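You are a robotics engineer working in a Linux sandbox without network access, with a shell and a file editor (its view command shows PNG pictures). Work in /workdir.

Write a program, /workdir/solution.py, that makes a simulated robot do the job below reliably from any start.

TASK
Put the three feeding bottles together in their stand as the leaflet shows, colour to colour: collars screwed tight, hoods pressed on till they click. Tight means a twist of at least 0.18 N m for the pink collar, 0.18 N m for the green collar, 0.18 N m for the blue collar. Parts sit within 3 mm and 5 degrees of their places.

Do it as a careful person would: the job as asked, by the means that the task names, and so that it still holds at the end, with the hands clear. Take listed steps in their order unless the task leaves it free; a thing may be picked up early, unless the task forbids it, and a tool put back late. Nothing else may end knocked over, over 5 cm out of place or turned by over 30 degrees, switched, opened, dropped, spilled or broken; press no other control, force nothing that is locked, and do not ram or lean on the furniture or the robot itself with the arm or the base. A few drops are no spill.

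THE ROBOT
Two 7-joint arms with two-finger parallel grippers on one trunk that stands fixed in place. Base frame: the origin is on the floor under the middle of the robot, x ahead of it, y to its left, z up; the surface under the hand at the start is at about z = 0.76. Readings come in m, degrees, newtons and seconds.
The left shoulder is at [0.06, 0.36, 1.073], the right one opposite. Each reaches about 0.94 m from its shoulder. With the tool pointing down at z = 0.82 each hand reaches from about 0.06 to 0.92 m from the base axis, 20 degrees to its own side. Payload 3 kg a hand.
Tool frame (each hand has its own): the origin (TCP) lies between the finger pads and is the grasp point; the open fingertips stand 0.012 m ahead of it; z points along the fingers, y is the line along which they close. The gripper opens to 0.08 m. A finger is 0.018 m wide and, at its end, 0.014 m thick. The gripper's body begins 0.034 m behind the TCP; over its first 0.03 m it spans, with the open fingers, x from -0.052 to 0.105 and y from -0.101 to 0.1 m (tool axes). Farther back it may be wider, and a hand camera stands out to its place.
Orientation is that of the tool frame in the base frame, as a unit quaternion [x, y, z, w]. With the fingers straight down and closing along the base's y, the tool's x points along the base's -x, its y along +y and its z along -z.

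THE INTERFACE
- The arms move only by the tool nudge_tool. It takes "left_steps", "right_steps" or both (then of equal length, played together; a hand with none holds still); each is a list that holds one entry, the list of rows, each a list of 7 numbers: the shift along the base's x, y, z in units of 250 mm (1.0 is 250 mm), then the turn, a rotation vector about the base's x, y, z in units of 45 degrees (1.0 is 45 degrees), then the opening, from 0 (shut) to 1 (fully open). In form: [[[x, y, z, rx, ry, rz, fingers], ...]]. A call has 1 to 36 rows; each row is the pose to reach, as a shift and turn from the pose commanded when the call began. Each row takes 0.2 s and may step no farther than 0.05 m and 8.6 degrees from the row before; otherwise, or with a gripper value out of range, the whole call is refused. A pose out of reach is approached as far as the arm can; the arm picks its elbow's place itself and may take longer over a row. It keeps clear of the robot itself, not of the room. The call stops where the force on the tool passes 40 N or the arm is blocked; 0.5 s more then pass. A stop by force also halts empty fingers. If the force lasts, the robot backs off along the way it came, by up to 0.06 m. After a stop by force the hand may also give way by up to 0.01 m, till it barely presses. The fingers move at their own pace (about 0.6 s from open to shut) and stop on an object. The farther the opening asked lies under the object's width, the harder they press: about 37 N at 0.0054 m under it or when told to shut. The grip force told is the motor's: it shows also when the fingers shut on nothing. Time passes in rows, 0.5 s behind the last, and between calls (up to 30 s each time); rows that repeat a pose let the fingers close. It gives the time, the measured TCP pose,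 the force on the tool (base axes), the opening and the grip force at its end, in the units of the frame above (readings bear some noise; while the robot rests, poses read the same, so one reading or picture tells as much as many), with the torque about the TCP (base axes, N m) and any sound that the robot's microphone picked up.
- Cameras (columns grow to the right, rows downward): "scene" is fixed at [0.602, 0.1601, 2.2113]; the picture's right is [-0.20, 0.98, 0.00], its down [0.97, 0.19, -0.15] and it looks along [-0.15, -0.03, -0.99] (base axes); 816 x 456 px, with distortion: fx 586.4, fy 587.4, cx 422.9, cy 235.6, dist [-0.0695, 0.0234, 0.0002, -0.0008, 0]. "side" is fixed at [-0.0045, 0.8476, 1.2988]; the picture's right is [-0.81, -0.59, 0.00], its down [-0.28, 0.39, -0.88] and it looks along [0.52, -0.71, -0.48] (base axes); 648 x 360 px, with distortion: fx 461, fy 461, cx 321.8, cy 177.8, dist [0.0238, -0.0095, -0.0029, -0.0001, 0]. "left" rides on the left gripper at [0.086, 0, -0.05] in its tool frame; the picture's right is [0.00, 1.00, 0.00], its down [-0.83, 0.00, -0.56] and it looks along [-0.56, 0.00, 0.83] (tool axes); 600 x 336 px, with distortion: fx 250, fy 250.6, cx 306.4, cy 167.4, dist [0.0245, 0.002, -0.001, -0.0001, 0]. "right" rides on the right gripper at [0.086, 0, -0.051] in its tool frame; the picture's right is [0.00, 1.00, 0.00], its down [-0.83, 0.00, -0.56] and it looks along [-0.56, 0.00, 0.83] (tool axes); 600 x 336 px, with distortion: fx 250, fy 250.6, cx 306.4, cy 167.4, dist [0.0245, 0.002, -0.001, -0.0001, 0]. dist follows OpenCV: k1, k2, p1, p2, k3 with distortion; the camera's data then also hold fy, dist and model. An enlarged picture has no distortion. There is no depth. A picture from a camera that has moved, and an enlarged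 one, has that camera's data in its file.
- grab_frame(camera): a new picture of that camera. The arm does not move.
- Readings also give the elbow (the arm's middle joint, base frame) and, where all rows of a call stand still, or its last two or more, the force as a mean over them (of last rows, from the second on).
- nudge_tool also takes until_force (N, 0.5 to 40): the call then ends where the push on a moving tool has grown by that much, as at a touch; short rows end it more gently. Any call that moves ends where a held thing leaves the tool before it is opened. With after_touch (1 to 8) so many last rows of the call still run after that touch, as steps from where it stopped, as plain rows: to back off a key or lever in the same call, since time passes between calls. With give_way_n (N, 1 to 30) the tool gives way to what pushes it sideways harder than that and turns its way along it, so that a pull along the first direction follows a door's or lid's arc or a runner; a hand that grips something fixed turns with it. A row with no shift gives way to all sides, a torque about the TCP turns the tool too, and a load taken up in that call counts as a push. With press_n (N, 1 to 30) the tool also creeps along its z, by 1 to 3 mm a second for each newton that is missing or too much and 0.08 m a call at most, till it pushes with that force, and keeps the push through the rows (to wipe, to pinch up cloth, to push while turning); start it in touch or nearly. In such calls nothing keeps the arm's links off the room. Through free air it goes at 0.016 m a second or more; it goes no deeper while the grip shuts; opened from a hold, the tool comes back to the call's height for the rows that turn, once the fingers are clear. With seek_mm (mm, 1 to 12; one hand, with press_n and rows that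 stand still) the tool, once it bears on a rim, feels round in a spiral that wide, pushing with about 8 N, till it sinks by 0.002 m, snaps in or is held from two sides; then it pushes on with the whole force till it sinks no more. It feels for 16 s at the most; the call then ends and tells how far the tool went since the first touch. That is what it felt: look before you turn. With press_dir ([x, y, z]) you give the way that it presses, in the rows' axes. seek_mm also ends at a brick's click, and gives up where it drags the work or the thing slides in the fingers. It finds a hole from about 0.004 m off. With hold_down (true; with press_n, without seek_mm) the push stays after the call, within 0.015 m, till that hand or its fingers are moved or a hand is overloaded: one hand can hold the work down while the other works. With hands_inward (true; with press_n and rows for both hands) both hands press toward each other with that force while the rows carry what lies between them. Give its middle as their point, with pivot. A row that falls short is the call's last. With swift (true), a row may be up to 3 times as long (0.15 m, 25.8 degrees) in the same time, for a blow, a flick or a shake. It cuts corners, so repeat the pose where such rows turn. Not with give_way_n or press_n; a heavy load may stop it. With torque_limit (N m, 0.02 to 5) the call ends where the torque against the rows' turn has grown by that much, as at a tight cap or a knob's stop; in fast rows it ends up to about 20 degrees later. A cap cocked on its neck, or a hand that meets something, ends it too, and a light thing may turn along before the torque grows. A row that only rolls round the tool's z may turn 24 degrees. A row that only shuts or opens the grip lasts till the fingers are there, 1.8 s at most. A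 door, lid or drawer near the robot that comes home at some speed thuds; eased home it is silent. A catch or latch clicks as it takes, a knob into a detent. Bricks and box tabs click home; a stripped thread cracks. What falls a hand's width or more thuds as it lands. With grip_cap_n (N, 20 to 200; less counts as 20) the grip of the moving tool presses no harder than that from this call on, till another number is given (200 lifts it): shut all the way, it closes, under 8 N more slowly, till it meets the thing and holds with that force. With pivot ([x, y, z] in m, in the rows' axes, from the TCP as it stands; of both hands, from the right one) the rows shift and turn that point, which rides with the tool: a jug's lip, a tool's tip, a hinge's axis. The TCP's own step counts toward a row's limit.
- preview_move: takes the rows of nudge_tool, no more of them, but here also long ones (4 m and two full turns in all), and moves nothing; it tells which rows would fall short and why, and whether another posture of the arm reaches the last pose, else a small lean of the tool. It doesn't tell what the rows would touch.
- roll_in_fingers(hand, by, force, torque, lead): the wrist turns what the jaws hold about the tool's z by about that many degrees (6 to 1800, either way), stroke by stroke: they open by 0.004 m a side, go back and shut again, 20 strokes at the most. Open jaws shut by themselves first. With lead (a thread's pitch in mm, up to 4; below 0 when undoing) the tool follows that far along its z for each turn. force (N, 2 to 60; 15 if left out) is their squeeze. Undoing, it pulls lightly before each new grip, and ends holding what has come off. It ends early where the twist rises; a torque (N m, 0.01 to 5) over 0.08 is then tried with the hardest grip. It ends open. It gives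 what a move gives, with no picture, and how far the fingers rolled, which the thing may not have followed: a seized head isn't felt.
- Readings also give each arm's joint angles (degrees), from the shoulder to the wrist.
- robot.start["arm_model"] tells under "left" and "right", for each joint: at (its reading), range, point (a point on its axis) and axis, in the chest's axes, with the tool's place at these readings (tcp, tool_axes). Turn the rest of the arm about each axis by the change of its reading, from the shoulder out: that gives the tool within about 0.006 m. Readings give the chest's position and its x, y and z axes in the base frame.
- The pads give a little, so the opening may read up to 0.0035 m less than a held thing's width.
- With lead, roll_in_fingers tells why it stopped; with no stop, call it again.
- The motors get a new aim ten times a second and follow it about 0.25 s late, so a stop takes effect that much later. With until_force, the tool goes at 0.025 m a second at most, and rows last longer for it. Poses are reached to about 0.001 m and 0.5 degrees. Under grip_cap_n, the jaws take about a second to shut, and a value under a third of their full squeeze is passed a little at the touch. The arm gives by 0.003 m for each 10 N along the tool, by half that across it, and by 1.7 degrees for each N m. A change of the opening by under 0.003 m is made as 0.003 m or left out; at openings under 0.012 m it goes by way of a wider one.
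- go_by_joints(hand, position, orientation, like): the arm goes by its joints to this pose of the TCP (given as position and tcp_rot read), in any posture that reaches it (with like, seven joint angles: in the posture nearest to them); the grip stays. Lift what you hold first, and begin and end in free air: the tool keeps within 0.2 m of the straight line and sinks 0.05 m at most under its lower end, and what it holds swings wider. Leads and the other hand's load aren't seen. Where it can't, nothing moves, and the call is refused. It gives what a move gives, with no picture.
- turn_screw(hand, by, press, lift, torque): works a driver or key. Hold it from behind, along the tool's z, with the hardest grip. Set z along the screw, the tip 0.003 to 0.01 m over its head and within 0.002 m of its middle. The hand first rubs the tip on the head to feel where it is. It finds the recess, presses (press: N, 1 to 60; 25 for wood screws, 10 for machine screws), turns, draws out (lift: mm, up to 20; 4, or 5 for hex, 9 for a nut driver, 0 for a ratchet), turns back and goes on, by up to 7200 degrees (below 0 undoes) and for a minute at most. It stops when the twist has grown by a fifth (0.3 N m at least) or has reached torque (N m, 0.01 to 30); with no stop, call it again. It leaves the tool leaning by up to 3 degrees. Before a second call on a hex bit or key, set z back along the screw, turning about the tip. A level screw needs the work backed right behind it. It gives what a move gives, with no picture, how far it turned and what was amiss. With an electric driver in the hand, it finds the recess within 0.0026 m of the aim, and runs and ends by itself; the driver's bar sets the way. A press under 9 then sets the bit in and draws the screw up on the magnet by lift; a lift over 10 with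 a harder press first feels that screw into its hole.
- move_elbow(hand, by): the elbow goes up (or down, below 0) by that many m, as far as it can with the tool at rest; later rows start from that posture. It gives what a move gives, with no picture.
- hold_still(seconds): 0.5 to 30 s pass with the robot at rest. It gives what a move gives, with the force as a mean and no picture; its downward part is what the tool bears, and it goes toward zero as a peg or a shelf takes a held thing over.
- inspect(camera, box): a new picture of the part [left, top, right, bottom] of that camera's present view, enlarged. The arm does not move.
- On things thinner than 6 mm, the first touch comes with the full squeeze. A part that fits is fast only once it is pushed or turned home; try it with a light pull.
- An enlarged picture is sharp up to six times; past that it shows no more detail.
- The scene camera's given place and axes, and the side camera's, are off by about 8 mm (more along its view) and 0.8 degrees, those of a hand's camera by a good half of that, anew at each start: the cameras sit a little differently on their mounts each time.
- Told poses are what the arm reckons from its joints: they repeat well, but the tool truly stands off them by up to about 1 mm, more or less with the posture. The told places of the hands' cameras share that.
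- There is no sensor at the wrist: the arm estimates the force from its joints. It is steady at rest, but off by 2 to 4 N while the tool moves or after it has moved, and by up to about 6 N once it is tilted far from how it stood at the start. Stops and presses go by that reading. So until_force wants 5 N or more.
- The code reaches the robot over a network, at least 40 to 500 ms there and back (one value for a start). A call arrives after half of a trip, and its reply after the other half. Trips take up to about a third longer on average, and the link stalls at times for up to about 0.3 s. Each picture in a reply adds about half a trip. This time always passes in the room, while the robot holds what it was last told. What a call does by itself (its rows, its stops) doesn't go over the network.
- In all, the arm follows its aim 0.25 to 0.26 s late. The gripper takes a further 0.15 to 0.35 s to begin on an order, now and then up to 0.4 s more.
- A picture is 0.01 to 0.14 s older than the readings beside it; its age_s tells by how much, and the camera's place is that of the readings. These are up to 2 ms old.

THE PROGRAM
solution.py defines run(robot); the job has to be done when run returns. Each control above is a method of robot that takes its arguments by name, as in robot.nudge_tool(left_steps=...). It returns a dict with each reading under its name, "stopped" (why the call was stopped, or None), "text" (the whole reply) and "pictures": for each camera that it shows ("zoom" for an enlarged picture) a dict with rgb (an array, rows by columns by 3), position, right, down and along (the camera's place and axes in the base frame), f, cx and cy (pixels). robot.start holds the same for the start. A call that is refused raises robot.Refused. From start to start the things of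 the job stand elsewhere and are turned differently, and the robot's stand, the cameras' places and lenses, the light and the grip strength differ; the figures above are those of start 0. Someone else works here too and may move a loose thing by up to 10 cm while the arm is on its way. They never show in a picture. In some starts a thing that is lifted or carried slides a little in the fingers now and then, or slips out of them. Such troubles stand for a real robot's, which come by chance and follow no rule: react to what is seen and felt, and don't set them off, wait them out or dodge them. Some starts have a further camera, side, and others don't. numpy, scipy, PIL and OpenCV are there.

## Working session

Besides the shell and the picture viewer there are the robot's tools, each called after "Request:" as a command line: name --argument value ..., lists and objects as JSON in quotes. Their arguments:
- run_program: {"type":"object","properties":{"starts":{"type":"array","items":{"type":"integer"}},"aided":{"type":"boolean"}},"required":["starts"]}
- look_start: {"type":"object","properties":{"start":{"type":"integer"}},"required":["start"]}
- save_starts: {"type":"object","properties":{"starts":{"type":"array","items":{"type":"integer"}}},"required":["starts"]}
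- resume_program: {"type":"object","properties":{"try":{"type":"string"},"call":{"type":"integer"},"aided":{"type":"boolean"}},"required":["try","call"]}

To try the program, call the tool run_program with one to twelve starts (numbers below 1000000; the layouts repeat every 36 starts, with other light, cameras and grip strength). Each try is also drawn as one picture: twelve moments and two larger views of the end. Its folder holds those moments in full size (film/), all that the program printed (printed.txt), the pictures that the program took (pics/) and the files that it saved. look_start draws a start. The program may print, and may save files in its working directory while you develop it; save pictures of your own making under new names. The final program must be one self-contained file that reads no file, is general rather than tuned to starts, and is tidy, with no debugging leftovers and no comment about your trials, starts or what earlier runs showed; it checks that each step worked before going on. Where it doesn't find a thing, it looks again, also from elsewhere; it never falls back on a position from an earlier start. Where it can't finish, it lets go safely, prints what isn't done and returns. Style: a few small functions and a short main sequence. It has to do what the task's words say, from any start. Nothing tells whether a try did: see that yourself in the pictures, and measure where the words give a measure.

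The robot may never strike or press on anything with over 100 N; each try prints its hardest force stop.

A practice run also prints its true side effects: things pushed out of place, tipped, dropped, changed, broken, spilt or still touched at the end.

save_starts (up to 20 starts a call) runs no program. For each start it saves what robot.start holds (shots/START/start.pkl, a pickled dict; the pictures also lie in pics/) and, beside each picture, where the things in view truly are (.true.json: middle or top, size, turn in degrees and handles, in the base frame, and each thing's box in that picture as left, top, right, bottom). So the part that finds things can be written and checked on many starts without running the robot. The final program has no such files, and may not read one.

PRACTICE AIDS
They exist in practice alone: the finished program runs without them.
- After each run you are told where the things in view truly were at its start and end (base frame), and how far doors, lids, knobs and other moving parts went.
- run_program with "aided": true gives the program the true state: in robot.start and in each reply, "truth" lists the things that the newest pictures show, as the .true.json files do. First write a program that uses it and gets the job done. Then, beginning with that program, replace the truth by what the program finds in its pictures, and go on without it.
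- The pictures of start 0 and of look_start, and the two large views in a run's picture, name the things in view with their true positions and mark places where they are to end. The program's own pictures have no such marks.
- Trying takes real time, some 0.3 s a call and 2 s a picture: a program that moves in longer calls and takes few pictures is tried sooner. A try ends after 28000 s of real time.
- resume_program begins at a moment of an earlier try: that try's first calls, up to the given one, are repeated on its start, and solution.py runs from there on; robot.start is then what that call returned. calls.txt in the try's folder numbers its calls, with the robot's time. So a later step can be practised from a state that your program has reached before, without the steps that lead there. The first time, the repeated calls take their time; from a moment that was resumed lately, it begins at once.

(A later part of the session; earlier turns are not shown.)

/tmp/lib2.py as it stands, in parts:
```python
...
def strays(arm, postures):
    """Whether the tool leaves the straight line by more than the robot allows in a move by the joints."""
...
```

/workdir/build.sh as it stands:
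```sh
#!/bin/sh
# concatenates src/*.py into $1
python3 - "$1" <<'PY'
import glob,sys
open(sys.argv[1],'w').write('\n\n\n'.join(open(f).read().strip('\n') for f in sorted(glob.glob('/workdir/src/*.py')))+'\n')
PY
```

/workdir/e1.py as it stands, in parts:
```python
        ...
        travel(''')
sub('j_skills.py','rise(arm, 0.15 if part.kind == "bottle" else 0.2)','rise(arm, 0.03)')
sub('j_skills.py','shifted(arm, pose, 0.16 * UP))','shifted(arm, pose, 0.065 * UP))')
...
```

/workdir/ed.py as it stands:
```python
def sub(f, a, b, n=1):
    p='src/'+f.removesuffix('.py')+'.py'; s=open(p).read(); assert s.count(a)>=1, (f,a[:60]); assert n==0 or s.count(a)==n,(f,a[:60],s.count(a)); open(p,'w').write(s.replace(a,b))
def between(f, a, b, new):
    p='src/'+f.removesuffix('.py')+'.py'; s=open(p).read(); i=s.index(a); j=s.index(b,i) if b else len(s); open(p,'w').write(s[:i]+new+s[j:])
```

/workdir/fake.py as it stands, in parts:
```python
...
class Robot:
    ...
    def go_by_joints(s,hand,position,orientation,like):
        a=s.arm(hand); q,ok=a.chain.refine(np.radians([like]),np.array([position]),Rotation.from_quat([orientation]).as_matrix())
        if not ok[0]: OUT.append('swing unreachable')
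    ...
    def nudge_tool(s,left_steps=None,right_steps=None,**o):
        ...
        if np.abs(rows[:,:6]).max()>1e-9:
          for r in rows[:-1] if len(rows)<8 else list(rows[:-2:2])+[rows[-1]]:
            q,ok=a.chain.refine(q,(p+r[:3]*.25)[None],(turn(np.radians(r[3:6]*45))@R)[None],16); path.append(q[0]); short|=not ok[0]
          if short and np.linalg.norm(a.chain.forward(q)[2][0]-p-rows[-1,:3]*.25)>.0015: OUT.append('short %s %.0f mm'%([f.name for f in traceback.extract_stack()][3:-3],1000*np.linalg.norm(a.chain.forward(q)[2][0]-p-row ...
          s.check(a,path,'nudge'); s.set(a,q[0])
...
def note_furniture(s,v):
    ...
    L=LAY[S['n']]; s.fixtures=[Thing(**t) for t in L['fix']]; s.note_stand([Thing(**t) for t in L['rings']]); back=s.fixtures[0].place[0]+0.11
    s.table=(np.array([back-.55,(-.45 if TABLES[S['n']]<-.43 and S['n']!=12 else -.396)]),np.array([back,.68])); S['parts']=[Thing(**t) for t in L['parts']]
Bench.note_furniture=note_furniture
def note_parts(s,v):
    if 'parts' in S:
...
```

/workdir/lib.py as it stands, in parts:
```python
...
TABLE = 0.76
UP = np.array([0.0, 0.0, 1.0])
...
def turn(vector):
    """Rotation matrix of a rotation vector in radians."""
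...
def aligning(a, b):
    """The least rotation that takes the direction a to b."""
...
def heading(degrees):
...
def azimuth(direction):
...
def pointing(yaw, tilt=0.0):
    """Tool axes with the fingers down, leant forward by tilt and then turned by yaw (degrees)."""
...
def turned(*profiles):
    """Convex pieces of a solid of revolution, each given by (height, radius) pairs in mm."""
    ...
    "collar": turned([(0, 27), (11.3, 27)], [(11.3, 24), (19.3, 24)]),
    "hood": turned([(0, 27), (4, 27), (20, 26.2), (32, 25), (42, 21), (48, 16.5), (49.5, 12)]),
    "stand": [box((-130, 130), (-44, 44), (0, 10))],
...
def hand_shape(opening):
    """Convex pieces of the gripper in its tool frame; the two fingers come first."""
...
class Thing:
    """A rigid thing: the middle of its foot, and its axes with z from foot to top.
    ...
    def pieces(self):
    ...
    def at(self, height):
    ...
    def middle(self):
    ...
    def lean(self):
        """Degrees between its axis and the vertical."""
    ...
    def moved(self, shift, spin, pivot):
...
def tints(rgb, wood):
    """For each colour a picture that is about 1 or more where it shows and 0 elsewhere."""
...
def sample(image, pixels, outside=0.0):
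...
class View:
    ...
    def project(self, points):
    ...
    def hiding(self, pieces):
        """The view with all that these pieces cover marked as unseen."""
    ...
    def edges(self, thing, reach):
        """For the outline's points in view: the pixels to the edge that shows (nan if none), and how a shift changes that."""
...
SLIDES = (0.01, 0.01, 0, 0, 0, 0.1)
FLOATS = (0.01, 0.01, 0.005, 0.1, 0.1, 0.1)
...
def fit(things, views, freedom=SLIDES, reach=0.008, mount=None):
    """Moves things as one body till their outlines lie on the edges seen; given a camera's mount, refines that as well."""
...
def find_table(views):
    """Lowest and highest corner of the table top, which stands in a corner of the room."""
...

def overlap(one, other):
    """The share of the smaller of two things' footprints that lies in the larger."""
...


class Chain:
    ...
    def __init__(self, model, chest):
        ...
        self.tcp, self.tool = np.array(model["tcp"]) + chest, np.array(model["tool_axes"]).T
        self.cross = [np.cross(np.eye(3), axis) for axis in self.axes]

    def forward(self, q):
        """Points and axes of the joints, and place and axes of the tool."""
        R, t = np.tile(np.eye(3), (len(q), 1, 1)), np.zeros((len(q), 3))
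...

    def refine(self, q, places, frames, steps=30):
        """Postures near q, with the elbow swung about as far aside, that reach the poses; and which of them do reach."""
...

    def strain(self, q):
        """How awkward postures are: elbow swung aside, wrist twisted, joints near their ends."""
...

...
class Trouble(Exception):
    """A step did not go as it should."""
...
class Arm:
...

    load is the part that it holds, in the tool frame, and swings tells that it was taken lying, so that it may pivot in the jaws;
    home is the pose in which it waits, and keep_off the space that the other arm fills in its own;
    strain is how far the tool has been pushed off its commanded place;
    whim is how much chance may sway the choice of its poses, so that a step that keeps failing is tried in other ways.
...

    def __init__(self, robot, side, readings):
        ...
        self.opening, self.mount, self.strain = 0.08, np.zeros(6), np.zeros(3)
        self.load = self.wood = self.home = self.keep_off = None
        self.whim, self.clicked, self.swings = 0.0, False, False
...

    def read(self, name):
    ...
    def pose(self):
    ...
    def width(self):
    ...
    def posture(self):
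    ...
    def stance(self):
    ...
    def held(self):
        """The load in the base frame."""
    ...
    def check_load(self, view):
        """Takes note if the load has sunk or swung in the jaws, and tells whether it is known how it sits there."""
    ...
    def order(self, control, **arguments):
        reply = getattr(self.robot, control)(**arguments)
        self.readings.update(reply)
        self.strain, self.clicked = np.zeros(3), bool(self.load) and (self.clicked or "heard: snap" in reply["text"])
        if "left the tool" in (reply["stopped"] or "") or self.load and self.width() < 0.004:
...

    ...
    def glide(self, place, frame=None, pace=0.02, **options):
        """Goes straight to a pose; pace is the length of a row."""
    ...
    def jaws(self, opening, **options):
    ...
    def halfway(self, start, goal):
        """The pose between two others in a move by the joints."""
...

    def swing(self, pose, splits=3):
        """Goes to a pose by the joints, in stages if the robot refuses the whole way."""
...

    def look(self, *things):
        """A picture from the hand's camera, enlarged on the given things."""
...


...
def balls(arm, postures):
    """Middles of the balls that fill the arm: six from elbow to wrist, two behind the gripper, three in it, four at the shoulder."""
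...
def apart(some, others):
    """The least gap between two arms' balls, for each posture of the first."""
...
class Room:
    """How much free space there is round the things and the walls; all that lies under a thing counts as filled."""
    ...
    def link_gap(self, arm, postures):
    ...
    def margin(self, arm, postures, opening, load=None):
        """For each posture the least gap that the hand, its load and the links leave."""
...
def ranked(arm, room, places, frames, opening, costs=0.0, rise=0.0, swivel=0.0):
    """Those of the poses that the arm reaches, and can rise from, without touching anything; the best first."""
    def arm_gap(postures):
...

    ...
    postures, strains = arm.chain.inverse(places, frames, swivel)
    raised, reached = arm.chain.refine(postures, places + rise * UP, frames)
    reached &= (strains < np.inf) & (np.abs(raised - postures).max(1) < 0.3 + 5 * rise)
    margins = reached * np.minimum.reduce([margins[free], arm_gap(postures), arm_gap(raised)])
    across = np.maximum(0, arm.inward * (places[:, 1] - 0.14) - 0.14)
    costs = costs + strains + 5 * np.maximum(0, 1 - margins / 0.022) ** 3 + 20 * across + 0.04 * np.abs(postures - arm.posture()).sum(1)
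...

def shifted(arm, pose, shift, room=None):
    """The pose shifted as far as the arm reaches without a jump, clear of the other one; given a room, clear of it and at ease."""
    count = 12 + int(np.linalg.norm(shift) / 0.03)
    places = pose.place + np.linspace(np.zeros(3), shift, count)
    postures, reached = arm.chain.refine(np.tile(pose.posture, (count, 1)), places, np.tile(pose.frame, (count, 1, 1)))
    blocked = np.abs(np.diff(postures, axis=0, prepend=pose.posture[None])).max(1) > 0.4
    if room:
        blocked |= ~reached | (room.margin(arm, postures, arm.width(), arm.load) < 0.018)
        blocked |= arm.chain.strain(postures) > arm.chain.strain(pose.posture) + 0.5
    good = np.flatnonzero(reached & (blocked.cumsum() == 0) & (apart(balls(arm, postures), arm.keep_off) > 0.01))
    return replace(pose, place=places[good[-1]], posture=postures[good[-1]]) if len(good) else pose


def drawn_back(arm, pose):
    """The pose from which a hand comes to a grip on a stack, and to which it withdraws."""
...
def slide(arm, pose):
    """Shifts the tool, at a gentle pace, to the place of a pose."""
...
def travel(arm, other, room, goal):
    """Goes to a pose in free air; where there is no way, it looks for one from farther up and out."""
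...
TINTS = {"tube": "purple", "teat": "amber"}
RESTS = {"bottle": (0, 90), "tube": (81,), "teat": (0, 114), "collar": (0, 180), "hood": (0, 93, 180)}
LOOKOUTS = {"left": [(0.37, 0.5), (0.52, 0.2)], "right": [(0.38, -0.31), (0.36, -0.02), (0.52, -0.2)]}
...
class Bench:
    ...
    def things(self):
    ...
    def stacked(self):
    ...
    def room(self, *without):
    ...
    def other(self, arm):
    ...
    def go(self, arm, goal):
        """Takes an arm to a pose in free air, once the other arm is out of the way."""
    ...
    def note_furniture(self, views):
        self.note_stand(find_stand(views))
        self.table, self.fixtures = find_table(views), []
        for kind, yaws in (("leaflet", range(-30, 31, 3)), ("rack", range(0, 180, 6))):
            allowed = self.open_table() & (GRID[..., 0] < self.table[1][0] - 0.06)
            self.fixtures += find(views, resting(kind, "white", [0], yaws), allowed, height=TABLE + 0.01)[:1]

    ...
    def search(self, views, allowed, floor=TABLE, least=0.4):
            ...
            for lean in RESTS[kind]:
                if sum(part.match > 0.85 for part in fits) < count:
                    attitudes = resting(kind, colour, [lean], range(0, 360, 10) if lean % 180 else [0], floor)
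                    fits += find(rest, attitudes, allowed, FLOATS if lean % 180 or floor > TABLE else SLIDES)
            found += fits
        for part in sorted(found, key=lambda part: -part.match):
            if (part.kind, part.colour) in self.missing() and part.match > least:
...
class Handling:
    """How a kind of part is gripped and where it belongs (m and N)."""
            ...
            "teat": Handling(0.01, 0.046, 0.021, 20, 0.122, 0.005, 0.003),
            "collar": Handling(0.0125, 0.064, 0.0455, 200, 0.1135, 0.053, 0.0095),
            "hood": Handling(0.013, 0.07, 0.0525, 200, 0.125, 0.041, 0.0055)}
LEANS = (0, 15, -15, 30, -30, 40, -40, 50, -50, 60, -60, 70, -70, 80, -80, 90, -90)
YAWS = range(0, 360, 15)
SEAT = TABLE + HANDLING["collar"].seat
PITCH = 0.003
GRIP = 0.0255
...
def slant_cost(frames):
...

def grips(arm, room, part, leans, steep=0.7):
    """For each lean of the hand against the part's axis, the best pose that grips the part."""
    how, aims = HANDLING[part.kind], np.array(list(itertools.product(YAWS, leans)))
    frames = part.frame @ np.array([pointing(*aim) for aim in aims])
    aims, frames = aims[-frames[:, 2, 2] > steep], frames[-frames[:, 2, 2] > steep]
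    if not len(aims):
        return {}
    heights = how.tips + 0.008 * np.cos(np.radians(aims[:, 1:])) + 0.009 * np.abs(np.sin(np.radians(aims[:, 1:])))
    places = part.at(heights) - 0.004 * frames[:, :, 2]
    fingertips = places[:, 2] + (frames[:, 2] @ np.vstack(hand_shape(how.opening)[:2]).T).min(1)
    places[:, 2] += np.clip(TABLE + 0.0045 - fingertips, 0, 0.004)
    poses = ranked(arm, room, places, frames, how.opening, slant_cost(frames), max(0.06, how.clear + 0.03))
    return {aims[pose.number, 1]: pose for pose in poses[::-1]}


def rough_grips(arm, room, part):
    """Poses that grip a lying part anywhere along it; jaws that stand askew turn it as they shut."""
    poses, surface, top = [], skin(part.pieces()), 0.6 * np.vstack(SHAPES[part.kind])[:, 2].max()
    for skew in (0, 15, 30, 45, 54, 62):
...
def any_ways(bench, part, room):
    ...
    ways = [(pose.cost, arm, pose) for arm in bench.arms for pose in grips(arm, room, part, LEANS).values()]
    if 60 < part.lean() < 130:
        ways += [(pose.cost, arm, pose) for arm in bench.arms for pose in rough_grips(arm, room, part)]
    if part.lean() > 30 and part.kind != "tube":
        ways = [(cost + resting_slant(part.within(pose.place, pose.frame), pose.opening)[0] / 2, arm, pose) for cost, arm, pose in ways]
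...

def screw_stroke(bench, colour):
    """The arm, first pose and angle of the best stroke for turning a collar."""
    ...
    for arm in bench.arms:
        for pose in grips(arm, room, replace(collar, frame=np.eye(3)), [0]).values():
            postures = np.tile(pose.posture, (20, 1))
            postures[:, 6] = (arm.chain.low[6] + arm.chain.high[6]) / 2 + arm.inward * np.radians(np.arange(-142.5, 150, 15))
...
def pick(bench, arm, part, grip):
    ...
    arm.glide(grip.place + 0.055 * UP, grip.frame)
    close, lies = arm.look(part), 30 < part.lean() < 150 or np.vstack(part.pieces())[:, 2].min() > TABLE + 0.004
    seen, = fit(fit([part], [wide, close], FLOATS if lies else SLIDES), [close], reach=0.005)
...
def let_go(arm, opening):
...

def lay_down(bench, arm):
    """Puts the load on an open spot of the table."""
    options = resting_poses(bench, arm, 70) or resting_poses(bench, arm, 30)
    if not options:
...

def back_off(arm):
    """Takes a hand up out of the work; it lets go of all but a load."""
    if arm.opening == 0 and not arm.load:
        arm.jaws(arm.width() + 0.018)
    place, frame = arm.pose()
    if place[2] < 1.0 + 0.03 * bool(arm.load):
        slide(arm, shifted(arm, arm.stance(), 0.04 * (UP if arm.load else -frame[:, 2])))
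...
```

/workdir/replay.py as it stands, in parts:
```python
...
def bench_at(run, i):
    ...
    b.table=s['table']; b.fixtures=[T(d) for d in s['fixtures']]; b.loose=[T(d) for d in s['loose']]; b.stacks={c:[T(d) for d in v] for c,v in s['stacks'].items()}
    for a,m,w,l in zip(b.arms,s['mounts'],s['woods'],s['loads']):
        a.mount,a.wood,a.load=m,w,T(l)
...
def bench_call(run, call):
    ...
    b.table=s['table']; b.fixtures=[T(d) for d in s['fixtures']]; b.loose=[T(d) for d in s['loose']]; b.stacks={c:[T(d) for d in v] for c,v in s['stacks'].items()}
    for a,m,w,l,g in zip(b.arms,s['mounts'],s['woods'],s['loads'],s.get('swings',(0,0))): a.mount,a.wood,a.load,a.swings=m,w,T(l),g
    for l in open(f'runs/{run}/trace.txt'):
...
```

```bash
cd /workdir; cp -r src src_bak_034; python3 - <<'E'
from ed import *
sub('e_chain','''        self.cross = [np.cross(np.eye(3), axis) for axis in self.axes]
''','''        self.cross = [np.cross(np.eye(3), axis) for axis in self.axes]
        self.least, self.most = self.low + 0.12, self.high - 0.12
        self.least[3], self.most[3] = 0.68, self.high[3] - 0.07
''')
between('e_chain','    def refine(','    def strain(','''    def toward(self, q, places, frames, stiff, pull=0.0):
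        """One damped step of the joints toward poses, and which of these were already reached."""
        points, axes, tcp, R = self.forward(q)
        miss = np.concatenate([places - tcp, 0.3 * Rotation.from_matrix(frames @ R.transpose(0, 2, 1)).as_rotvec()], 1)
        J = np.concatenate([np.cross(axes, tcp[:, None] - points), 0.3 * axes], 2)
        change = np.linalg.solve(J @ J.transpose(0, 2, 1) + stiff[..., None] * np.eye(7), J @ miss[:, :, None] + pull)[:, :, 0]
        return q + change / np.maximum(1, np.abs(change).max(1, keepdims=True) / 0.5), np.linalg.norm(miss, axis=1) < 0.001

    def refine(self, start, places, frames):
        """Postures near the given ones, with the elbow swung about as far aside, that reach the poses; and which of them do reach."""
        q = start
        for step in range(31):
            leash = 0.02 * np.eye(7)[2] * (step < 22)
            stiff = leash + (0.004 if step < 22 else 0.0002) + 5.0 * ((q <= self.least) | (q >= self.most)) * (step % 3 > 0)
            q, reached = self.toward(q, places, frames, stiff, (leash * (start - q))[:, :, None])
            q = np.clip(q, self.least, self.most)
        return q, reached

    def follow(self, q, shift, count):
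        """The postures that the robot takes as tools shift in even steps, and which come before a joint's end or a jump."""
        (places, frames), postures, smooth = self.forward(q)[2:], [q], [np.ones(len(q), bool)]
        least, most = np.minimum(self.least - 0.06, q), np.maximum(self.most + 0.06, q)
        for share in np.linspace(0, 1, count)[1:]:
            for _ in range(3):
                q, reached = self.toward(q, places + share * shift, frames, np.full(7, 0.0002))
            smooth.append(smooth[-1] & reached & ((least <= q) & (q <= most) & (np.abs(q - postures[-1]) < 0.4)).all(1))
            postures.append(q)
        return np.array(postures), np.array(smooth)

''')
sub('g_room','''    raised, reached = arm.chain.refine(postures, places + rise * UP, frames)
    reached &= (strains < np.inf) & (np.abs(raised - postures).max(1) < 0.3 + 5 * rise)
    margins = reached * np.minimum.reduce([margins[free], arm_gap(postures), arm_gap(raised)])
''','''    raised, smooth = arm.chain.follow(postures, rise * UP, 2 + int(rise / 0.03))
    margins = (smooth[-1] & (strains < np.inf)) * np.minimum.reduce([margins[free], arm_gap(postures), arm_gap(raised[-1])])
''')
between('g_room','def shifted(','def drawn_back','''def shifted(arm, pose, shift, room=None):
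    """The pose shifted as far as the arm follows, clear of the walls and the other arm; given a room, clear of it and at ease."""
    count = 8 + int(np.linalg.norm(shift) / 0.025)
    postures, good = (values[:, 0] for values in arm.chain.follow(pose.posture[None], np.array(shift), count))
    gaps = np.minimum(arm.walls.link_gap(arm, postures), apart(balls(arm, postures), arm.keep_off))
    good &= gaps >= min(0.008, gaps[0] - 0.001)
    if room:
        good &= room.margin(arm, postures, arm.width(), arm.load) > 0.018
        good &= arm.chain.strain(postures) < arm.chain.strain(pose.posture) + 0.5
    last = max(0, good.cumprod().sum() - 1)
    return replace(pose, place=pose.place + np.multiply(shift, last / (count - 1)), posture=postures[last])


''')
sub('f_arm','''    home is the pose in which it waits, and keep_off the space that the other arm fills in its own;
''','''    home is the pose in which it waits, keep_off the space that the other arm fills in its own, and walls the empty room;
    way_back is a pose that it came through, if it has just been blocked;
''')
sub('f_arm','self.load = self.wood = self.home = self.keep_off = None','self.load = self.wood = self.home = self.keep_off = self.way_back = None\n        self.walls = Room([], None)')
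sub('f_arm','''        reply = getattr(self.robot, control)(**arguments)
        self.readings.update(reply)
''','''        before, reply = self.stance(), getattr(self.robot, control)(**arguments)
        self.readings.update(reply)
        self.way_back = self.halfway(before, self.stance()) if "blocked" in (reply["stopped"] or "") else None
''')
between('f_arm','    def swing(','    def look(','''    def strays(self, goal):
        """Whether the tool would get so far off the straight line, in a move by the joints, that the robot may choose a way of its own."""
        places = self.chain.forward(np.linspace(self.posture(), goal.posture, 24))[2]
        line = np.linspace(places[0], places[-1], 24)
        return KDTree(line).query(places)[0].max() > 0.13 or places[:, 2].min() < line[:, 2].min() - 0.03

    def swing(self, pose, splits=3):
        """Goes to a pose by the joints; in stages if that way is far from straight, or refused as a whole."""
        try:
            if not (splits and self.strays(pose)):
                return self.order("go_by_joints", hand=self.side, position=pose.place.tolist(), like=np.degrees(pose.posture).tolist(),
                                  orientation=Rotation.from_matrix(pose.frame).as_quat().tolist())
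        except self.robot.Refused:
            if not splits:
                raise
        for stage in (self.halfway(self.stance(), pose), pose):
            self.swing(stage, splits - 1)

''')
sub('h_bench','''        self.table, self.fixtures = find_table(views), []
''','''        self.table, self.fixtures = find_table(views), []
        for arm in self.arms:
            arm.walls = Room([], self.table)
''')
sub('k_screw','''    if arm.opening == 0 and not arm.load:
        arm.jaws(arm.width() + 0.018)
    place, frame = arm.pose()
''','''    way_back = arm.way_back
    if arm.opening == 0 and not arm.load:
        arm.jaws(arm.width() + 0.018)
    if way_back:
        arm.swing(way_back)
    place, frame = arm.pose()
''')
s=open('fake.py').read()
s=s.replace('''          for r in rows[:-1] if len(rows)<8 else list(rows[:-2:2])+[rows[-1]]:
            q,ok=a.chain.refine(q,(p+r[:3]*.25)[None],(turn(np.radians(r[3:6]*45))@R)[None],16); path.append(q[0]); short|=not ok[0]
''','''          for r in rows[:-1] if len(rows)<8 or abs(rows[-1,5])>.5 else list(rows[:-2:2])+[rows[-1]]:
            for it in range(14):
                q,ok=a.chain.toward(q,(p+r[:3]*.25)[None],(turn(np.radians(r[3:6]*45))@R)[None],.0002+5.*((q<=a.chain.low+.02)|(q>=a.chain.high-.02))*(it%3>0)); q=np.clip(q,a.chain.low+.02,a.chain.high-.02)
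                if ok[0]: break
            path.append(q[0]); short|=not ok[0]
''')
s=s.replace("q,ok=a.chain.refine(np.radians([like]),np.array([position]),Rotation.from_quat([orientation]).as_matrix())","q=np.radians([like])\n        for it in range(5): q,ok=a.chain.toward(q,np.array([position]),Rotation.from_quat([orientation]).as_matrix(),np.full(7,.0002))")
s=s.replace("S['parts']=[Thing(**t) for t in L['parts']]\n","S['parts']=[Thing(**t) for t in L['parts']]\n    for a in s.arms: a.walls=Room([],s.table)\n")
open('fake.py','w').write(s)
s=open('replay.py').read()
s=s.replace("    for a,m,w,l,g in zip(b.arms","    for a in b.arms: a.walls=Room([],b.table)\n    for a,m,w,l,g in zip(b.arms").replace("    for a,m,w,l in zip(b.arms","    for a in b.arms: a.walls=Room([],b.table)\n    for a,m,w,l in zip(b.arms")
open('replay.py','w').write(s)
E
./build.sh lib.py; cat > t33.py <<'E'
from replay import *
np.set_printoptions(suppress=True,linewidth=200)
b=bench_call('034_start64',646); a=b.arms[1]; print('strays',a.strays(a.home))
P=a.chain.forward(np.linspace(a.posture(),a.home.posture,24))[2]; print(KDTree(np.linspace(P[0],P[-1],24)).query(P)[0].max(),P[:,2].min())
for run,c in (('034_start69',469),('034_start60',478)):
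    b=bench_call(run,c); t0=time.time(); w=tightening_way(b,'blue'); print(time.time()-t0,w[0])
    if len(w)>1:
        _,h,hold,arm,grip=w; d=drawn_back(h,hold); print(h.side,np.degrees(hold.posture).round(),np.degrees(d.posture).round(),d.place-hold.place,h.walls.link_gap(h,np.array([hold.posture,d.posture])))
E
python3 t33.py
```

```text
strays True
0.29246011572067093 0.8992302053824016
1.127441167831421 5.212382387432399
right [  27.   20.    0.  135.  115.   40. -152.] [  25.   -1.   -1.  143.   98.   38. -133.] [-0.00996167 -0.03121508  0.12294306] [0.04 0.04]
1.6536731719970703 2.9570482007728067
right [110.  47. -44. 142.  34. -26.  34.] [142.  40. -74. 150.  44. -10.  21.] [-0.0296665  -0.00766923  0.1257115 ] [0.04 0.04]
```

```bash
cd /workdir; cat > fk.sh <<'E'
#!/bin/sh
# fk.sh layouts... (T=1 for tightening only); works on a copy of lib.py
export OMP_NUM_THREADS=1 OPENBLAS_NUM_THREADS=1 PYTHONPATH=/workdir
d=$(mktemp -d); cp lib.py fake.py $d
printf '%s\n' "$@" | xargs -P${P:-2} -n3 python3 $d/fake.py 2>&1 | sed -u "s/'work', //; s/, 'travel'//; s/'//g"
E
(P=1 T=1 ./fk.sh $(seq 0 35) > v/fkT.txt 2>&1 &) ; cat > t34.py <<'E'
# propped collars: both hypotheses
from t26 import *
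for run,look,col in (('034_start62',75,'green'),('034_start65',87,'blue'),('030_start50',-1,None),('030_start52',-1,None),('030_start59',-1,None)):
    L=pickle.load(open(f'runs/{run}/log.pkl','rb')); G=groups(L['log'])
    for g in ([g for g in G if g[0]>=look][:2] if look>0 else G[-1:]):
        V=views_of(run,g); c=L['log'][g[-1]]['call']; S=L['states']; b=bench_call(run,min([k for k in S if k>c] or [max(S)]))
        for t in b.loose:
            if t.kind=='collar' and (t.lean()>90 or t.colour==col):
                known=[piece for thing in b.things() if thing is not t and thing.colour==t.colour for piece in thing.pieces()]
                W=[v.hiding(b.stacked()+known) for v in V]; out=[]
                for flip in (np.eye(3),np.diag([1.,-1,-1])):
                    h=t.moved(0,flip,t.middle())
                    a,=fit([h],W,SLIDES,.014); f,=fit([a],W,FLOATS,.008); f2,=fit([f],W,FLOATS,.005)
                    out.append('%s | %s | %s az%.0f'%(brief(a),brief(f),brief(f2),azimuth(f2.frame[:,2])))
                print(run[-2:],len(g),*out,sep='\n    ')
E
python3 t34.py
```

```text
62
    9
    gco(573,151,9)179°0.61 | gco(573,147,17)163°0.98 | gco(573,147,17)162°1.00 az-9
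    gco(574,155,9)0°0.50 | gco(572,147,22)0°0.95 | gco(572,147,22)0°0.95 az73
62
    9
    gco(573,151,9)179°0.62 | gco(573,147,17)164°0.99 | gco(573,147,17)162°0.99 az-8
    gco(574,155,9)0°0.48 | gco(572,147,22)1°0.96 | gco(572,147,22)0°0.96 az89
65
    9
    bco(463,-9,9)180°0.69 | bco(463,-9,15)165°1.00 | bco(463,-9,15)164°1.00 az2
    bco(465,-15,9)0°0.45 | bco(462,-8,21)8°0.97 | bco(462,-8,21)9°0.97 az119
65
    9
    bco(463,-10,9)179°0.66 | bco(463,-8,15)165°1.00 | bco(463,-8,15)164°1.00 az5
    bco(465,-14,9)0°0.46 | bco(462,-8,21)9°0.97 | bco(462,-8,22)10°0.97 az120
50
    9
    bco(442,-50,9)180°0.96 | bco(442,-50,10)169°1.00 | bco(442,-50,11)168°1.00 az68
    bco(443,-51,9)0°0.71 | bco(442,-50,15)10°0.99 | bco(442,-50,15)12°1.00 az-97
52
    9
    gco(354,61,9)179°0.99 | gco(355,61,8)178°1.00 | gco(355,61,8)178°1.00 az6
    gco(355,60,9)0°0.81 | gco(354,61,13)0°1.00 | gco(354,61,13)1°1.00 az-149
59
    9
    pco(540,-19,9)179°0.99 | pco(540,-19,10)177°0.98 | pco(540,-19,10)177°0.98 az-7
    pco(542,-20,9)0°0.72 | pco(540,-18,15)2°0.97 | pco(540,-18,15)3°0.96 az153
```

```bash
cd /workdir; cat > t35.py <<'E'
# close views of collars: flipped hypothesis
from t26 import *
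for s in range(60,72,2):
    run='034_start%d'%s; L=pickle.load(open(f'runs/{run}/log.pkl','rb'))['log']
    for i,e in enumerate(L):
        if e['who']=='pick' and e['things'][0]['kind']=='collar':
            w,c=views_of(run,[i-1,i]); t=Thing(**e['things'][0]); out=[]
            for flip in (np.eye(3),np.diag([1.,-1,-1])):
                h=t.moved(0,flip,t.middle())
                f,=fit([h],[w,c],FLOATS); f2,=fit([f],[w,c],FLOATS,.004); f3,=fit([f2],[c],FLOATS,.003)
                g=np.nan_to_num(c.edges(f3,8)[1],nan=8)/c.f*np.linalg.norm(f3.middle()-c.eye)*1000
                out.append('%s %s med %.2f mean %.2f'%(brief(f2),brief(f3),np.median(np.abs(g)),np.mean(np.minimum(1,np.abs(g)))))
            print(s,*out,sep=' | ')
E
python3 t35.py
```

```text
Traceback (most recent call last):
  File "/workdir/t35.py", line 6, in <module>
    if e['who']=='pick' and e['things'][0]['kind']=='collar':
                            ~~~~~~~~~~~^^^
IndexError: list index out of range
```

```bash
cd /workdir; sed -i "s/e\['who'\]=='pick' and e/e['who']=='pick' and e['things'] and e/" t35.py; python3 t35.py
```

```text
60 | bco(374,-86,9)2°1.00 bco(374,-86,9)2°1.00 med 0.09 mean 0.12 | bco(375,-85,2)165°0.98 bco(374,-85,2)169°0.99 med 0.14 mean 0.21
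60 | gco(268,88,10)3°0.97 gco(268,89,9)2°0.95 med 0.10 mean 0.18 | gco(268,89,3)170°0.95 gco(269,89,2)168°0.95 med 0.15 mean 0.23
60 | pco(508,-180,10)2°0.98 pco(508,-180,10)2°0.98 med 0.09 mean 0.14 | pco(509,-180,3)165°0.95 pco(509,-180,3)168°0.97 med 0.16 mean 0.24
62 | bco(443,-120,10)3°1.00 bco(443,-120,10)2°1.00 med 0.10 mean 0.12 | bco(443,-120,4)172°0.90 bco(444,-120,3)170°0.97 med 0.15 mean 0.23
62 | gco(598,-260,10)3°0.95 gco(598,-260,10)2°0.93 med 0.10 mean 0.19 | gco(598,-260,5)172°0.91 gco(599,-259,3)169°0.93 med 0.17 mean 0.26
62 | pco(569,-32,10)2°1.00 pco(569,-32,9)2°1.00 med 0.10 mean 0.12 | pco(569,-32,4)172°0.95 pco(569,-33,3)170°0.99 med 0.15 mean 0.23
64 | bco(682,-335,9)2°1.00 bco(682,-334,9)2°1.00 med 0.10 mean 0.12 | bco(682,-334,3)168°0.99 bco(682,-334,3)169°0.99 med 0.15 mean 0.22
64 | gco(534,-272,10)2°0.99 gco(535,-272,9)2°0.97 med 0.10 mean 0.15 | gco(535,-272,3)170°0.95 gco(536,-272,2)168°0.95 med 0.17 mean 0.25
64 | pco(452,37,10)3°0.99 pco(452,37,9)2°0.99 med 0.10 mean 0.14 | pco(452,37,4)171°0.95 pco(452,38,2)169°0.99 med 0.17 mean 0.24
66 | bco(300,-70,9)6°0.98 bco(300,-70,10)7°0.96 med 0.14 mean 0.17 | bco(300,-70,2)170°0.98 bco(300,-69,2)170°0.97 med 0.17 mean 0.21
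66 | gco(293,111,10)3°0.97 gco(293,111,10)2°0.97 med 0.11 mean 0.15 | gco(293,111,4)169°0.98 gco(294,112,3)168°0.98 med 0.16 mean 0.22
66 | pco(459,-162,10)2°1.00 pco(459,-162,10)2°1.00 med 0.11 mean 0.13 | pco(460,-161,3)163°0.97 pco(460,-162,3)167°0.97 med 0.15 mean 0.22
68 | bco(421,-212,10)3°0.98 bco(421,-212,9)2°0.96 med 0.08 mean 0.17 | bco(421,-212,2)164°0.96 bco(421,-212,2)168°0.96 med 0.15 mean 0.22
68 | gco(303,-192,10)3°0.99 gco(303,-192,10)2°0.98 med 0.09 mean 0.16 | gco(304,-192,3)164°0.96 gco(304,-192,3)168°0.96 med 0.18 mean 0.23
68 | pco(290,92,10)3°1.00 pco(290,92,10)2°0.99 med 0.09 mean 0.13 | pco(290,92,4)169°0.96 pco(290,93,3)169°0.97 med 0.18 mean 0.25
70 | bco(301,-3,10)2°1.00 bco(301,-3,10)2°1.00 med 0.09 mean 0.12 | bco(301,-2,3)167°0.97 bco(301,-2,3)169°0.97 med 0.14 mean 0.22
70 | gco(493,-58,10)2°0.97 gco(493,-57,10)2°0.95 med 0.10 mean 0.17 | gco(494,-57,4)170°0.96 gco(494,-56,3)168°0.96 med 0.17 mean 0.24
70 | pco(442,-230,10)2°0.99 pco(442,-230,10)2°0.98 med 0.09 mean 0.13 | pco(442,-230,3)168°0.99 pco(443,-230,3)168°0.98 med 0.14 mean 0.22
```

```bash
cd /workdir; cat > t36.py <<'E'
from t26 import *
def ledge(t,V,r=17.5):
    P=turned([(18,r)])[0]@t.frame.T+t.place
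    a=np.array([[sample(im,v.project(P)[None])[0] for im in (np.minimum(1,2*v.tints[t.colour])*v.clear,v.clear)] for v in V])
    return a[:,0].sum()/a[:,1].sum()
def both(t,W):
    out=[]
    for flip in (np.eye(3),np.diag([1.,-1,-1])):
        a,=fit([t.moved(0,flip,t.middle())],W,SLIDES,.014); f,=fit([a],W,FLOATS,.008)
        out.append('%s %.2f %.2f %.2f'%(brief(f),ledge(f,W),ledge(f,W,16.5),ledge(f,W,12)))
    return out
for run,look,col in (('034_start62',75,'green'),('034_start65',87,'blue'),('030_start50',-1,None),('030_start52',-1,None),('030_start59',-1,None),('034_start60',0,'all'),('034_start63',0,'all'),('034_start66',0,'all'),('034_start69',0,'all')):
    L=pickle.load(open(f'runs/{run}/log.pkl','rb')); G=groups(L['log'])
    for g in ([g for g in G if g[0]>=look][:1] if look>=0 else G[-1:]):
        V=views_of(run,g); c=L['log'][g[-1] if look else 12]['call']; S=L['states']; b=bench_call(run,min([k for k in S if k>c] or [max(S)]))
        for t in b.loose:
            if t.kind=='collar' and (t.lean()>90 or col in (t.colour,'all')):
                known=[piece for thing in b.things() if thing is not t and thing.colour==t.colour for piece in thing.pieces()]
                for n in {5,len(g)}: print(run[-2:],n,*both(t,[v.hiding(b.stacked()+known) for v in V[:n]]),sep=' | ')
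E
python3 t36.py; cat v/fkT.txt
```

```text
62 | 9 | gco(573,147,17)163°0.98 1.00 1.00 0.71 | gco(572,147,22)0°0.95 0.83 0.80 0.68
62 | 5 | gco(572,147,17)173°0.99 1.00 0.99 0.69 | gco(572,147,21)3°0.99 0.82 0.81 0.70
65 | 9 | bco(463,-9,15)165°1.00 1.00 1.00 0.58 | bco(462,-8,21)8°0.97 0.86 0.81 0.67
65 | 5 | bco(463,-9,15)165°1.00 1.00 1.00 0.52 | bco(462,-8,21)8°0.96 0.85 0.80 0.67
50 | 9 | bco(442,-50,10)169°1.00 0.87 0.83 0.71 | bco(442,-50,15)10°0.99 1.00 1.00 0.70
50 | 5 | bco(442,-50,9)174°0.97 0.82 0.78 0.66 | bco(442,-50,14)11°1.00 1.00 1.00 0.64
52 | 9 | gco(355,61,8)178°1.00 1.00 1.00 0.90 | gco(354,61,13)0°1.00 0.98 0.96 0.89
52 | 5 | gco(354,61,8)178°1.00 1.00 1.00 0.89 | gco(354,62,13)1°1.00 0.98 0.96 0.88
59 | 9 | pco(540,-19,10)177°0.98 1.00 1.00 0.79 | pco(540,-18,15)2°0.97 0.91 0.88 0.77
59 | 5 | pco(540,-19,10)177°0.98 1.00 1.00 0.86 | pco(540,-19,15)5°0.95 0.90 0.87 0.80
60 | 5 | pco(509,-181,9)0°1.00 1.00 1.00 0.99 | pco(509,-182,4)172°1.00 0.93 0.91 0.83
60 | 5 | gco(268,89,9)4°1.00 1.00 1.00 0.83 | gco(268,88,4)177°1.00 0.90 0.90 0.78
60 | 5 | bco(373,-86,10)5°1.00 1.00 1.00 0.50 | bco(373,-86,4)172°1.00 0.84 0.81 0.66
66 | 5 | pco(460,-163,9)1°1.00 1.00 1.00 0.97 | pco(460,-163,3)172°1.00 0.93 0.91 0.84
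66 | 5 | bco(300,-71,11)8°1.00 1.00 0.99 0.47 | bco(300,-71,4)175°1.00 0.87 0.85 0.48
66 | 5 | gco(293,112,9)5°1.00 1.00 1.00 0.61 | gco(294,110,6)176°0.98 0.90 0.86 0.74
69 | 5 | pco(762,-298,8)1°1.00 1.00 1.00 1.00 | pco(762,-298,5)175°1.00 0.99 0.99 0.99
69 | 5 | gco(427,-244,8)3°1.00 1.00 1.00 0.94 | gco(428,-244,3)171°1.00 0.97 0.97 0.89
69 | 5 | bco(568,-218,9)2°1.00 1.00 1.00 0.85 | bco(567,-218,4)174°1.00 0.85 0.83 0.72
Traceback (most recent call last):
  File "/tmp/tmp.WcvSTiWvv1/fake.py", line 2, in <module>
    import os, lib, truth, pickle, sys, time, traceback
  File "/tmp/tmp.WcvSTiWvv1/lib.py", line 9, in <module>
    import cv2
ModuleNotFoundError: No module named cv2
Traceback (most recent call last):
  File "/tmp/tmp.WcvSTiWvv1/fake.py", line 2, in <module>
    import os, lib, truth, pickle, sys, time, traceback
  File "/tmp/tmp.WcvSTiWvv1/lib.py", line 9, in <module>
    import cv2
ModuleNotFoundError: No module named cv2
Traceback (most recent call last):
  File "/tmp/tmp.WcvSTiWvv1/fake.py", line 2, in <module>
    import os, lib, truth, pickle, sys, time, traceback
  File "/tmp/tmp.WcvSTiWvv1/lib.py", line 9, in <module>
    import cv2
ModuleNotFoundError: No module named cv2
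Traceback (most recent call last):
  File "/tmp/tmp.WcvSTiWvv1/fake.py", line 2, in <module>
    import os, lib, truth, pickle, sys, time, traceback
  File "/tmp/tmp.WcvSTiWvv1/lib.py", line 9, in <module>
    import cv2
ModuleNotFoundError: No module named cv2
Traceback (most recent call last):
  File "/tmp/tmp.WcvSTiWvv1/fake.py", line 2, in <module>
    import os, lib, truth, pickle, sys, time, traceback
  File "/tmp/tmp.WcvSTiWvv1/lib.py", line 9, in <module>
    import cv2
ModuleNotFoundError: No module named cv2
Traceback (most recent call last):
  File "/tmp/tmp.WcvSTiWvv1/fake.py", line 2, in <module>
    import os, lib, truth, pickle, sys, time, traceback
  File "/tmp/tmp.WcvSTiWvv1/lib.py", line 9, in <module>
    import cv2
ModuleNotFoundError: No module named cv2
Traceback (most recent call last):
  File "/tmp/tmp.WcvSTiWvv1/fake.py", line 2, in <module>
    import os, lib, truth, pickle, sys, time, traceback
  File "/tmp/tmp.WcvSTiWvv1/lib.py", line 9, in <module>
    import cv2
ModuleNotFoundError: No module named cv2
Traceback (most recent call last):
  File "/tmp/tmp.WcvSTiWvv1/fake.py", line 2, in <module>
    import os, lib, truth, pickle, sys, time, traceback
  File "/tmp/tmp.WcvSTiWvv1/lib.py", line 9, in <module>
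    import cv2
ModuleNotFoundError: No module named cv2
Traceback (most recent call last):
  File "/tmp/tmp.WcvSTiWvv1/fake.py", line 2, in <module>
    import os, lib, truth, pickle, sys, time, traceback
  File "/tmp/tmp.WcvSTiWvv1/lib.py", line 9, in <module>
    import cv2
ModuleNotFoundError: No module named cv2
Traceback (most recent call last):
  File "/tmp/tmp.WcvSTiWvv1/fake.py", line 2, in <module>
    import os, lib, truth, pickle, sys, time, traceback
  File "/tmp/tmp.WcvSTiWvv1/lib.py", line 9, in <module>
    import cv2
ModuleNotFoundError: No module named cv2
Traceback (most recent call last):
  File "/tmp/tmp.WcvSTiWvv1/fake.py", line 2, in <module>
    import os, lib, truth, pickle, sys, time, traceback
  File "/tmp/tmp.WcvSTiWvv1/lib.py", line 9, in <module>
    import cv2
ModuleNotFoundError: No module named cv2
Traceback (most recent call last):
  File "/tmp/tmp.WcvSTiWvv1/fake.py", line 2, in <module>
    import os, lib, truth, pickle, sys, time, traceback
  File "/tmp/tmp.WcvSTiWvv1/lib.py", line 9, in <module>
    import cv2
ModuleNotFoundError: No module named cv2
```

```bash
cd /workdir; echo $PYTHONPATH; sed -i 's|PYTHONPATH=/workdir|PYTHONPATH=/workdir:$PYTHONPATH|' fk.sh; (P=1 T=1 ./fk.sh $(seq 0 35) > v/fkT.txt 2>&1 &) ; sleep 2; python3 - <<'E'
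from ed import *
sub('d_find','''def overlap(''','''def revised(part, views):
    """The part, propped up if it fits far better so; a collar loses by the table that shows where its ledge should be."""
    if abs(part.frame[2, 2]) > 0.9999 and 0.3 < part.match < 0.85:
        propped, = fit([part], views, FLOATS)
        if propped.match > max(0.8, part.match + 0.12) and np.vstack(propped.pieces())[:, 2].min() > TABLE - 0.003:
            part = replace(propped, match=propped.match - 0.1)
    if part.kind == "collar":
        ledge = np.array(replace(part, kind="ledge").pieces())
        gaps = [[sample(image, view.project(ledge)).sum() for image in (view.clear * (view.tints[part.colour] < 0.3), view.clear)] for view in views]
        part.match -= min(0.3, 2 * np.sum(gaps, 0)[0] / (np.sum(gaps, 0)[1] + 1))
    return part


def overlap(''')
sub('b_shapes','''    "hood": turned(''','''    "ledge": turned([(18, 17)]),
    "hood": turned(''')
sub('h_bench','''                if sum(part.match > 0.85 for part in fits) < count:''','''                if sum(part.match > 0.85 for part in fits) < count or (kind, lean) == ("collar", 180):''')
sub('h_bench','''            found += fits
''','''            found += [revised(part, rest) for part in fits]
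''')
sub('h_bench','"collar": (0, 180)','"collar": (0, 180, 100)')
sub('i_plan','Handling(0.0125, 0.064, 0.0455, 200, 0.1135, 0.053, 0.0095)','Handling(0.0045, 0.068, 0.051, 200, 0.1135, 0.053, 0.0095)')
between('i_plan','def grips(','def rough_grips','''def grips(arm, room, part, leans, steep=0.7):
    """For each lean of the hand against the part's axis, the best pose that grips the part; by its foot if it is upside down."""
    how, aims, way_up = HANDLING[part.kind], np.array(list(itertools.product(YAWS, leans))), 1
    if part.lean() > INVERTED:
        how, way_up = replace(how, tips=0.0148, opening=0.068), -1
    frames = part.frame * [1, way_up, way_up] @ np.array([pointing(*aim) for aim in aims])
    aims, frames = aims[-frames[:, 2, 2] > steep], frames[-frames[:, 2, 2] > steep]
    if not len(aims):
        return {}
    heights = how.tips + way_up * (0.008 * np.cos(np.radians(aims[:, 1:])) + 0.009 * np.abs(np.sin(np.radians(aims[:, 1:]))))
    places = part.at(heights) - 0.004 * frames[:, :, 2]
    fingertips = places[:, 2] + (frames[:, 2] @ np.vstack(hand_shape(how.opening)[:2]).T).min(1)
    places[:, 2] += np.clip(TABLE + 0.0045 - fingertips, 0, 0.004)
    poses = ranked(arm, room, places, frames, how.opening, slant_cost(frames), max(0.06, how.clear + 0.03))
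    return {aims[pose.number, 1]: pose for pose in poses[::-1]}


''')
sub('i_plan','YAWS = range(0, 360, 15)\n','YAWS = range(0, 360, 15)\nINVERTED = 135\n')
sub('i_plan','''    if 60 < part.lean() < 130:''','''    if 60 < part.lean() < INVERTED:''')
sub('i_plan','''    if part.lean() > 30 and part.kind != "tube":''','''    if 30 < part.lean() < INVERTED and part.kind != "tube":''')
sub('i_plan','''def screw_stroke(bench, colour):''','''def meeting(bench, giver):
    """Poses (giver, taker) in which a load that is held by its foot lies level between the hands, their jaws crosswise."""
    taker, how, room, load = bench.other(giver), HANDLING[giver.load.kind], bench.room(), giver.load
    aims = np.array(list(itertools.product((0.36, 0.48), (-0.04, 0.1), (0.9, 0.98, 1.06), (-30, 0, 30), range(0, 360, 45))))
    axes = np.array([turn(np.radians(yaw) * UP) @ aligning(UP, heading(90 * giver.inward)) @ turn(np.radians(roll) * UP) for yaw, roll in aims[:, 3:]])
    frames, ways = axes @ load.frame.T, []
    gives = {pose.number: pose for pose in ranked(giver, room, aims[:, :3] - frames @ load.place, frames, 0.08, 8 * (aims[:, 2] - 0.9))}
    for yaw in (90, 270):
        for take in ranked(taker, room, aims[:, :3] + (how.tips + 0.012) * axes[:, :, 2], axes @ pointing(yaw), 0.08):
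            ways += [(gives[take.number].cost + take.cost, gives[take.number], take)] if take.number in gives else []
    for _, give, take in sorted(ways, key=lambda way: way[0]):
        if all(np.linalg.norm(shifted(arm, pose, -0.08 * pose.frame[:, 2]).place - pose.place) > 0.07 for arm, pose in ((giver, give), (taker, take))):
            return give, take


def screw_stroke(bench, colour):''')
sub('i_plan','''        for pose in grips(arm, room, replace(collar, frame=np.eye(3)), [0]).values():
''','''        for pose in ranked(arm, room, [collar.at(GRIP)] * len(YAWS), list(map(pointing, YAWS)), HANDLING["collar"].opening, rise=0.08)[:1]:
''')
sub('j_skills','30 < part.lean() < 150 or np.vstack','abs(part.frame[2, 2]) < 0.9999 or np.vstack')
sub('j_skills','''def lay_down(bench, arm):
    """Puts the load on an open spot of the table."""
''','''def hand_over(bench, giver, give, take):
    """Passes the load to the other hand, which takes it by its top; gives that arm."""
    taker = bench.other(giver)
    bench.go(giver, give)
    travel(taker, giver, Room(bench.things() + [giver.held()], bench.table), shifted(taker, take, -0.08 * take.frame[:, 2]))
    taker.jaws(0.075)
    giver.check_load(giver.look(giver.load and giver.held()))
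    if taker.glide(giver.held().at(HANDLING[giver.load.kind].tips + 0.012), take.frame, pace=0.005, until_force=12)["stopped"]:
        raise Trouble(f"the other hand met something at the {giver.load}")
    taker.jaws(0, grip_cap_n=HANDLING[giver.load.kind].squeeze)
    if taker.width() < 0.6 * HANDLING[giver.load.kind].width:
        raise Trouble(f"the other hand missed the {giver.load}")
    taker.hold(giver.held())
    let_go(giver, 0.075)
    slide(giver, shifted(giver, giver.stance(), -0.08 * give.frame[:, 2]))
    return taker


def lay_down(bench, arm):
    """Puts the load on an open spot of the table; if it is upside down, by way of the other hand."""
    if arm.load.frame[2, 2] > 0.6 and arm.load.kind != "tube" and (poses := meeting(bench, arm)):
        arm = hand_over(bench, arm, *poses)
''')
sub('j_skills','giver.look(giver.load and giver.held())','giver.look(giver.held())')
sub('m_main','''                back_off(arm)
                lay_down''','''                back_off(bench.other(arm))
                back_off(arm)
                lay_down''')
E
./build.sh lib.py; cat > t37.py <<'E'
from t26 import *
for run,look in (('034_start62',75),('034_start65',87),('030_start50',-1),('030_start52',-1),('030_start59',-1)):
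    L=pickle.load(open(f'runs/{run}/log.pkl','rb')); G=groups(L['log']); g=[g for g in G if g[0]>=look][0] if look>=0 else G[-1]
    b,V=replay_survey(run,g)
    for t in b.loose:
        if t.kind=='collar' and t.lean()>3:
            w=any_ways(b,t,b.room(t)); print('  ',brief(t),[(round(c,1),a.side,round(np.degrees(np.arccos(-p.frame[2,2])))) for c,a,p in w[:4]])
            if w and t.lean()>90:
                c,a,p=w[0]; put(a,p.posture); a.hold(t); b.loose.remove(t); t0=time.time(); m=meeting(b,a); print('  ',time.time()-t0,m and [(x.place.round(3),x.frame[:,2].round(2),np.degrees(x.posture).round(),round(x.cost,1)) for x in m])
E
python3 t37.py
```

```text
62 75 9 [4, 3, 3] [4, 3, 3] 0.57/0 0.85/1 0.76/2  gco(573,147,17)164°0.88  3s
   gco(573,147,17)164°0.88 [(np.float64(4.4), 'right', 46), (np.float64(11.2), 'left', 46)]
   1.0179669857025146 [(array([0.482, 0.1  , 0.9  ]), array([-0.5 ,  0.87,  0.  ]), array([ 28.,  42.,   0., 106.,  88.,  91., -57.]), np.float64(0.4)), (array([0.48 , 0.116, 0.9  ]), array([-0., -1., -0.]), array([  5.,  24.,   0., 139.,  95.,  88.,  17.]), np.float64(0.4))]
65 87 9 [3, 3, 3] [3, 3, 3] 0.85/1 0.89/2 0.81/1  bco(463,-9,15)165°0.90  3s
   bco(463,-9,15)165°0.90 [(np.float64(2.3), 'right', 29), (np.float64(2.5), 'right', 15), (np.float64(2.6), 'left', 29), (np.float64(2.7), 'left', 15)]
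   1.0042247772216797 [(array([0.361, 0.101, 0.9  ]), array([-0.26,  0.97,  0.  ]), array([ 38.,  26.,   0., 135., 112.,  83., -72.]), np.float64(0.6)), (array([0.36 , 0.116, 0.9  ]), array([-0., -1., -0.]), array([  7.,  15.,   0., 158.,  97.,  89.,   7.]), np.float64(0.8))]
50 215 9 [3, 5, 1] [3, 5, 1] 0.91/1 0.77/1 0.78/1  [('tube', 'purple'), ('teat', 'amber')] 4s
   bco(442,-50,15)10°0.89 [(np.float64(1.9), 'right', 25), (np.float64(3.0), 'right', 10), (np.float64(3.1), 'right', 19), (np.float64(4.0), 'left', 10)]
52 333 9 [4, 3, 1] [4, 3, 1] 0.72/2 0.93/1 0.99/3  gco(354,61,9)179°0.99 [('tube', 'purple')] 4s
   gco(354,61,9)179°0.99 [(np.float64(1.6), 'right', 0), (np.float64(1.6), 'left', 0), (np.float64(1.8), 'right', 15), (np.float64(1.8), 'left', 15)]
   0.8452281951904297 [(array([0.48 , 0.103, 1.06 ]), array([0., 1., 0.]), array([ 35.,  10.,   0., 129., 118.,  68., -10.]), np.float64(1.9)), (array([0.48 , 0.116, 1.06 ]), array([-0., -1., -0.]), array([  6.,  -1.,   0., 145.,  95.,  87.,  81.]), np.float64(0.4))]
59 239 9 [1, 0, 3] [1, 0, 3] 0.96/2 abs0.00 0.84/2  pco(540,-19,9)180°0.98 [('bottle', 'green')] 8s
   pco(540,-19,9)180°0.98 [(np.float64(1.8), 'right', 15), (np.float64(2.2), 'left', 15), (np.float64(2.2), 'right', 0), (np.float64(2.6), 'left', 0)]
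   0.8726139068603516 [(array([0.481, 0.101, 1.061]), array([-0.18,  0.97, -0.18]), array([ 33.,  11.,   0., 124.,  98.,  66.,  92.]), np.float64(1.8)), (array([0.48 , 0.116, 1.06 ]), array([-0., -1., -0.]), array([  6.,  -1.,  -0., 145.,  95.,  87.,  -9.]), np.float64(0.4))]
```

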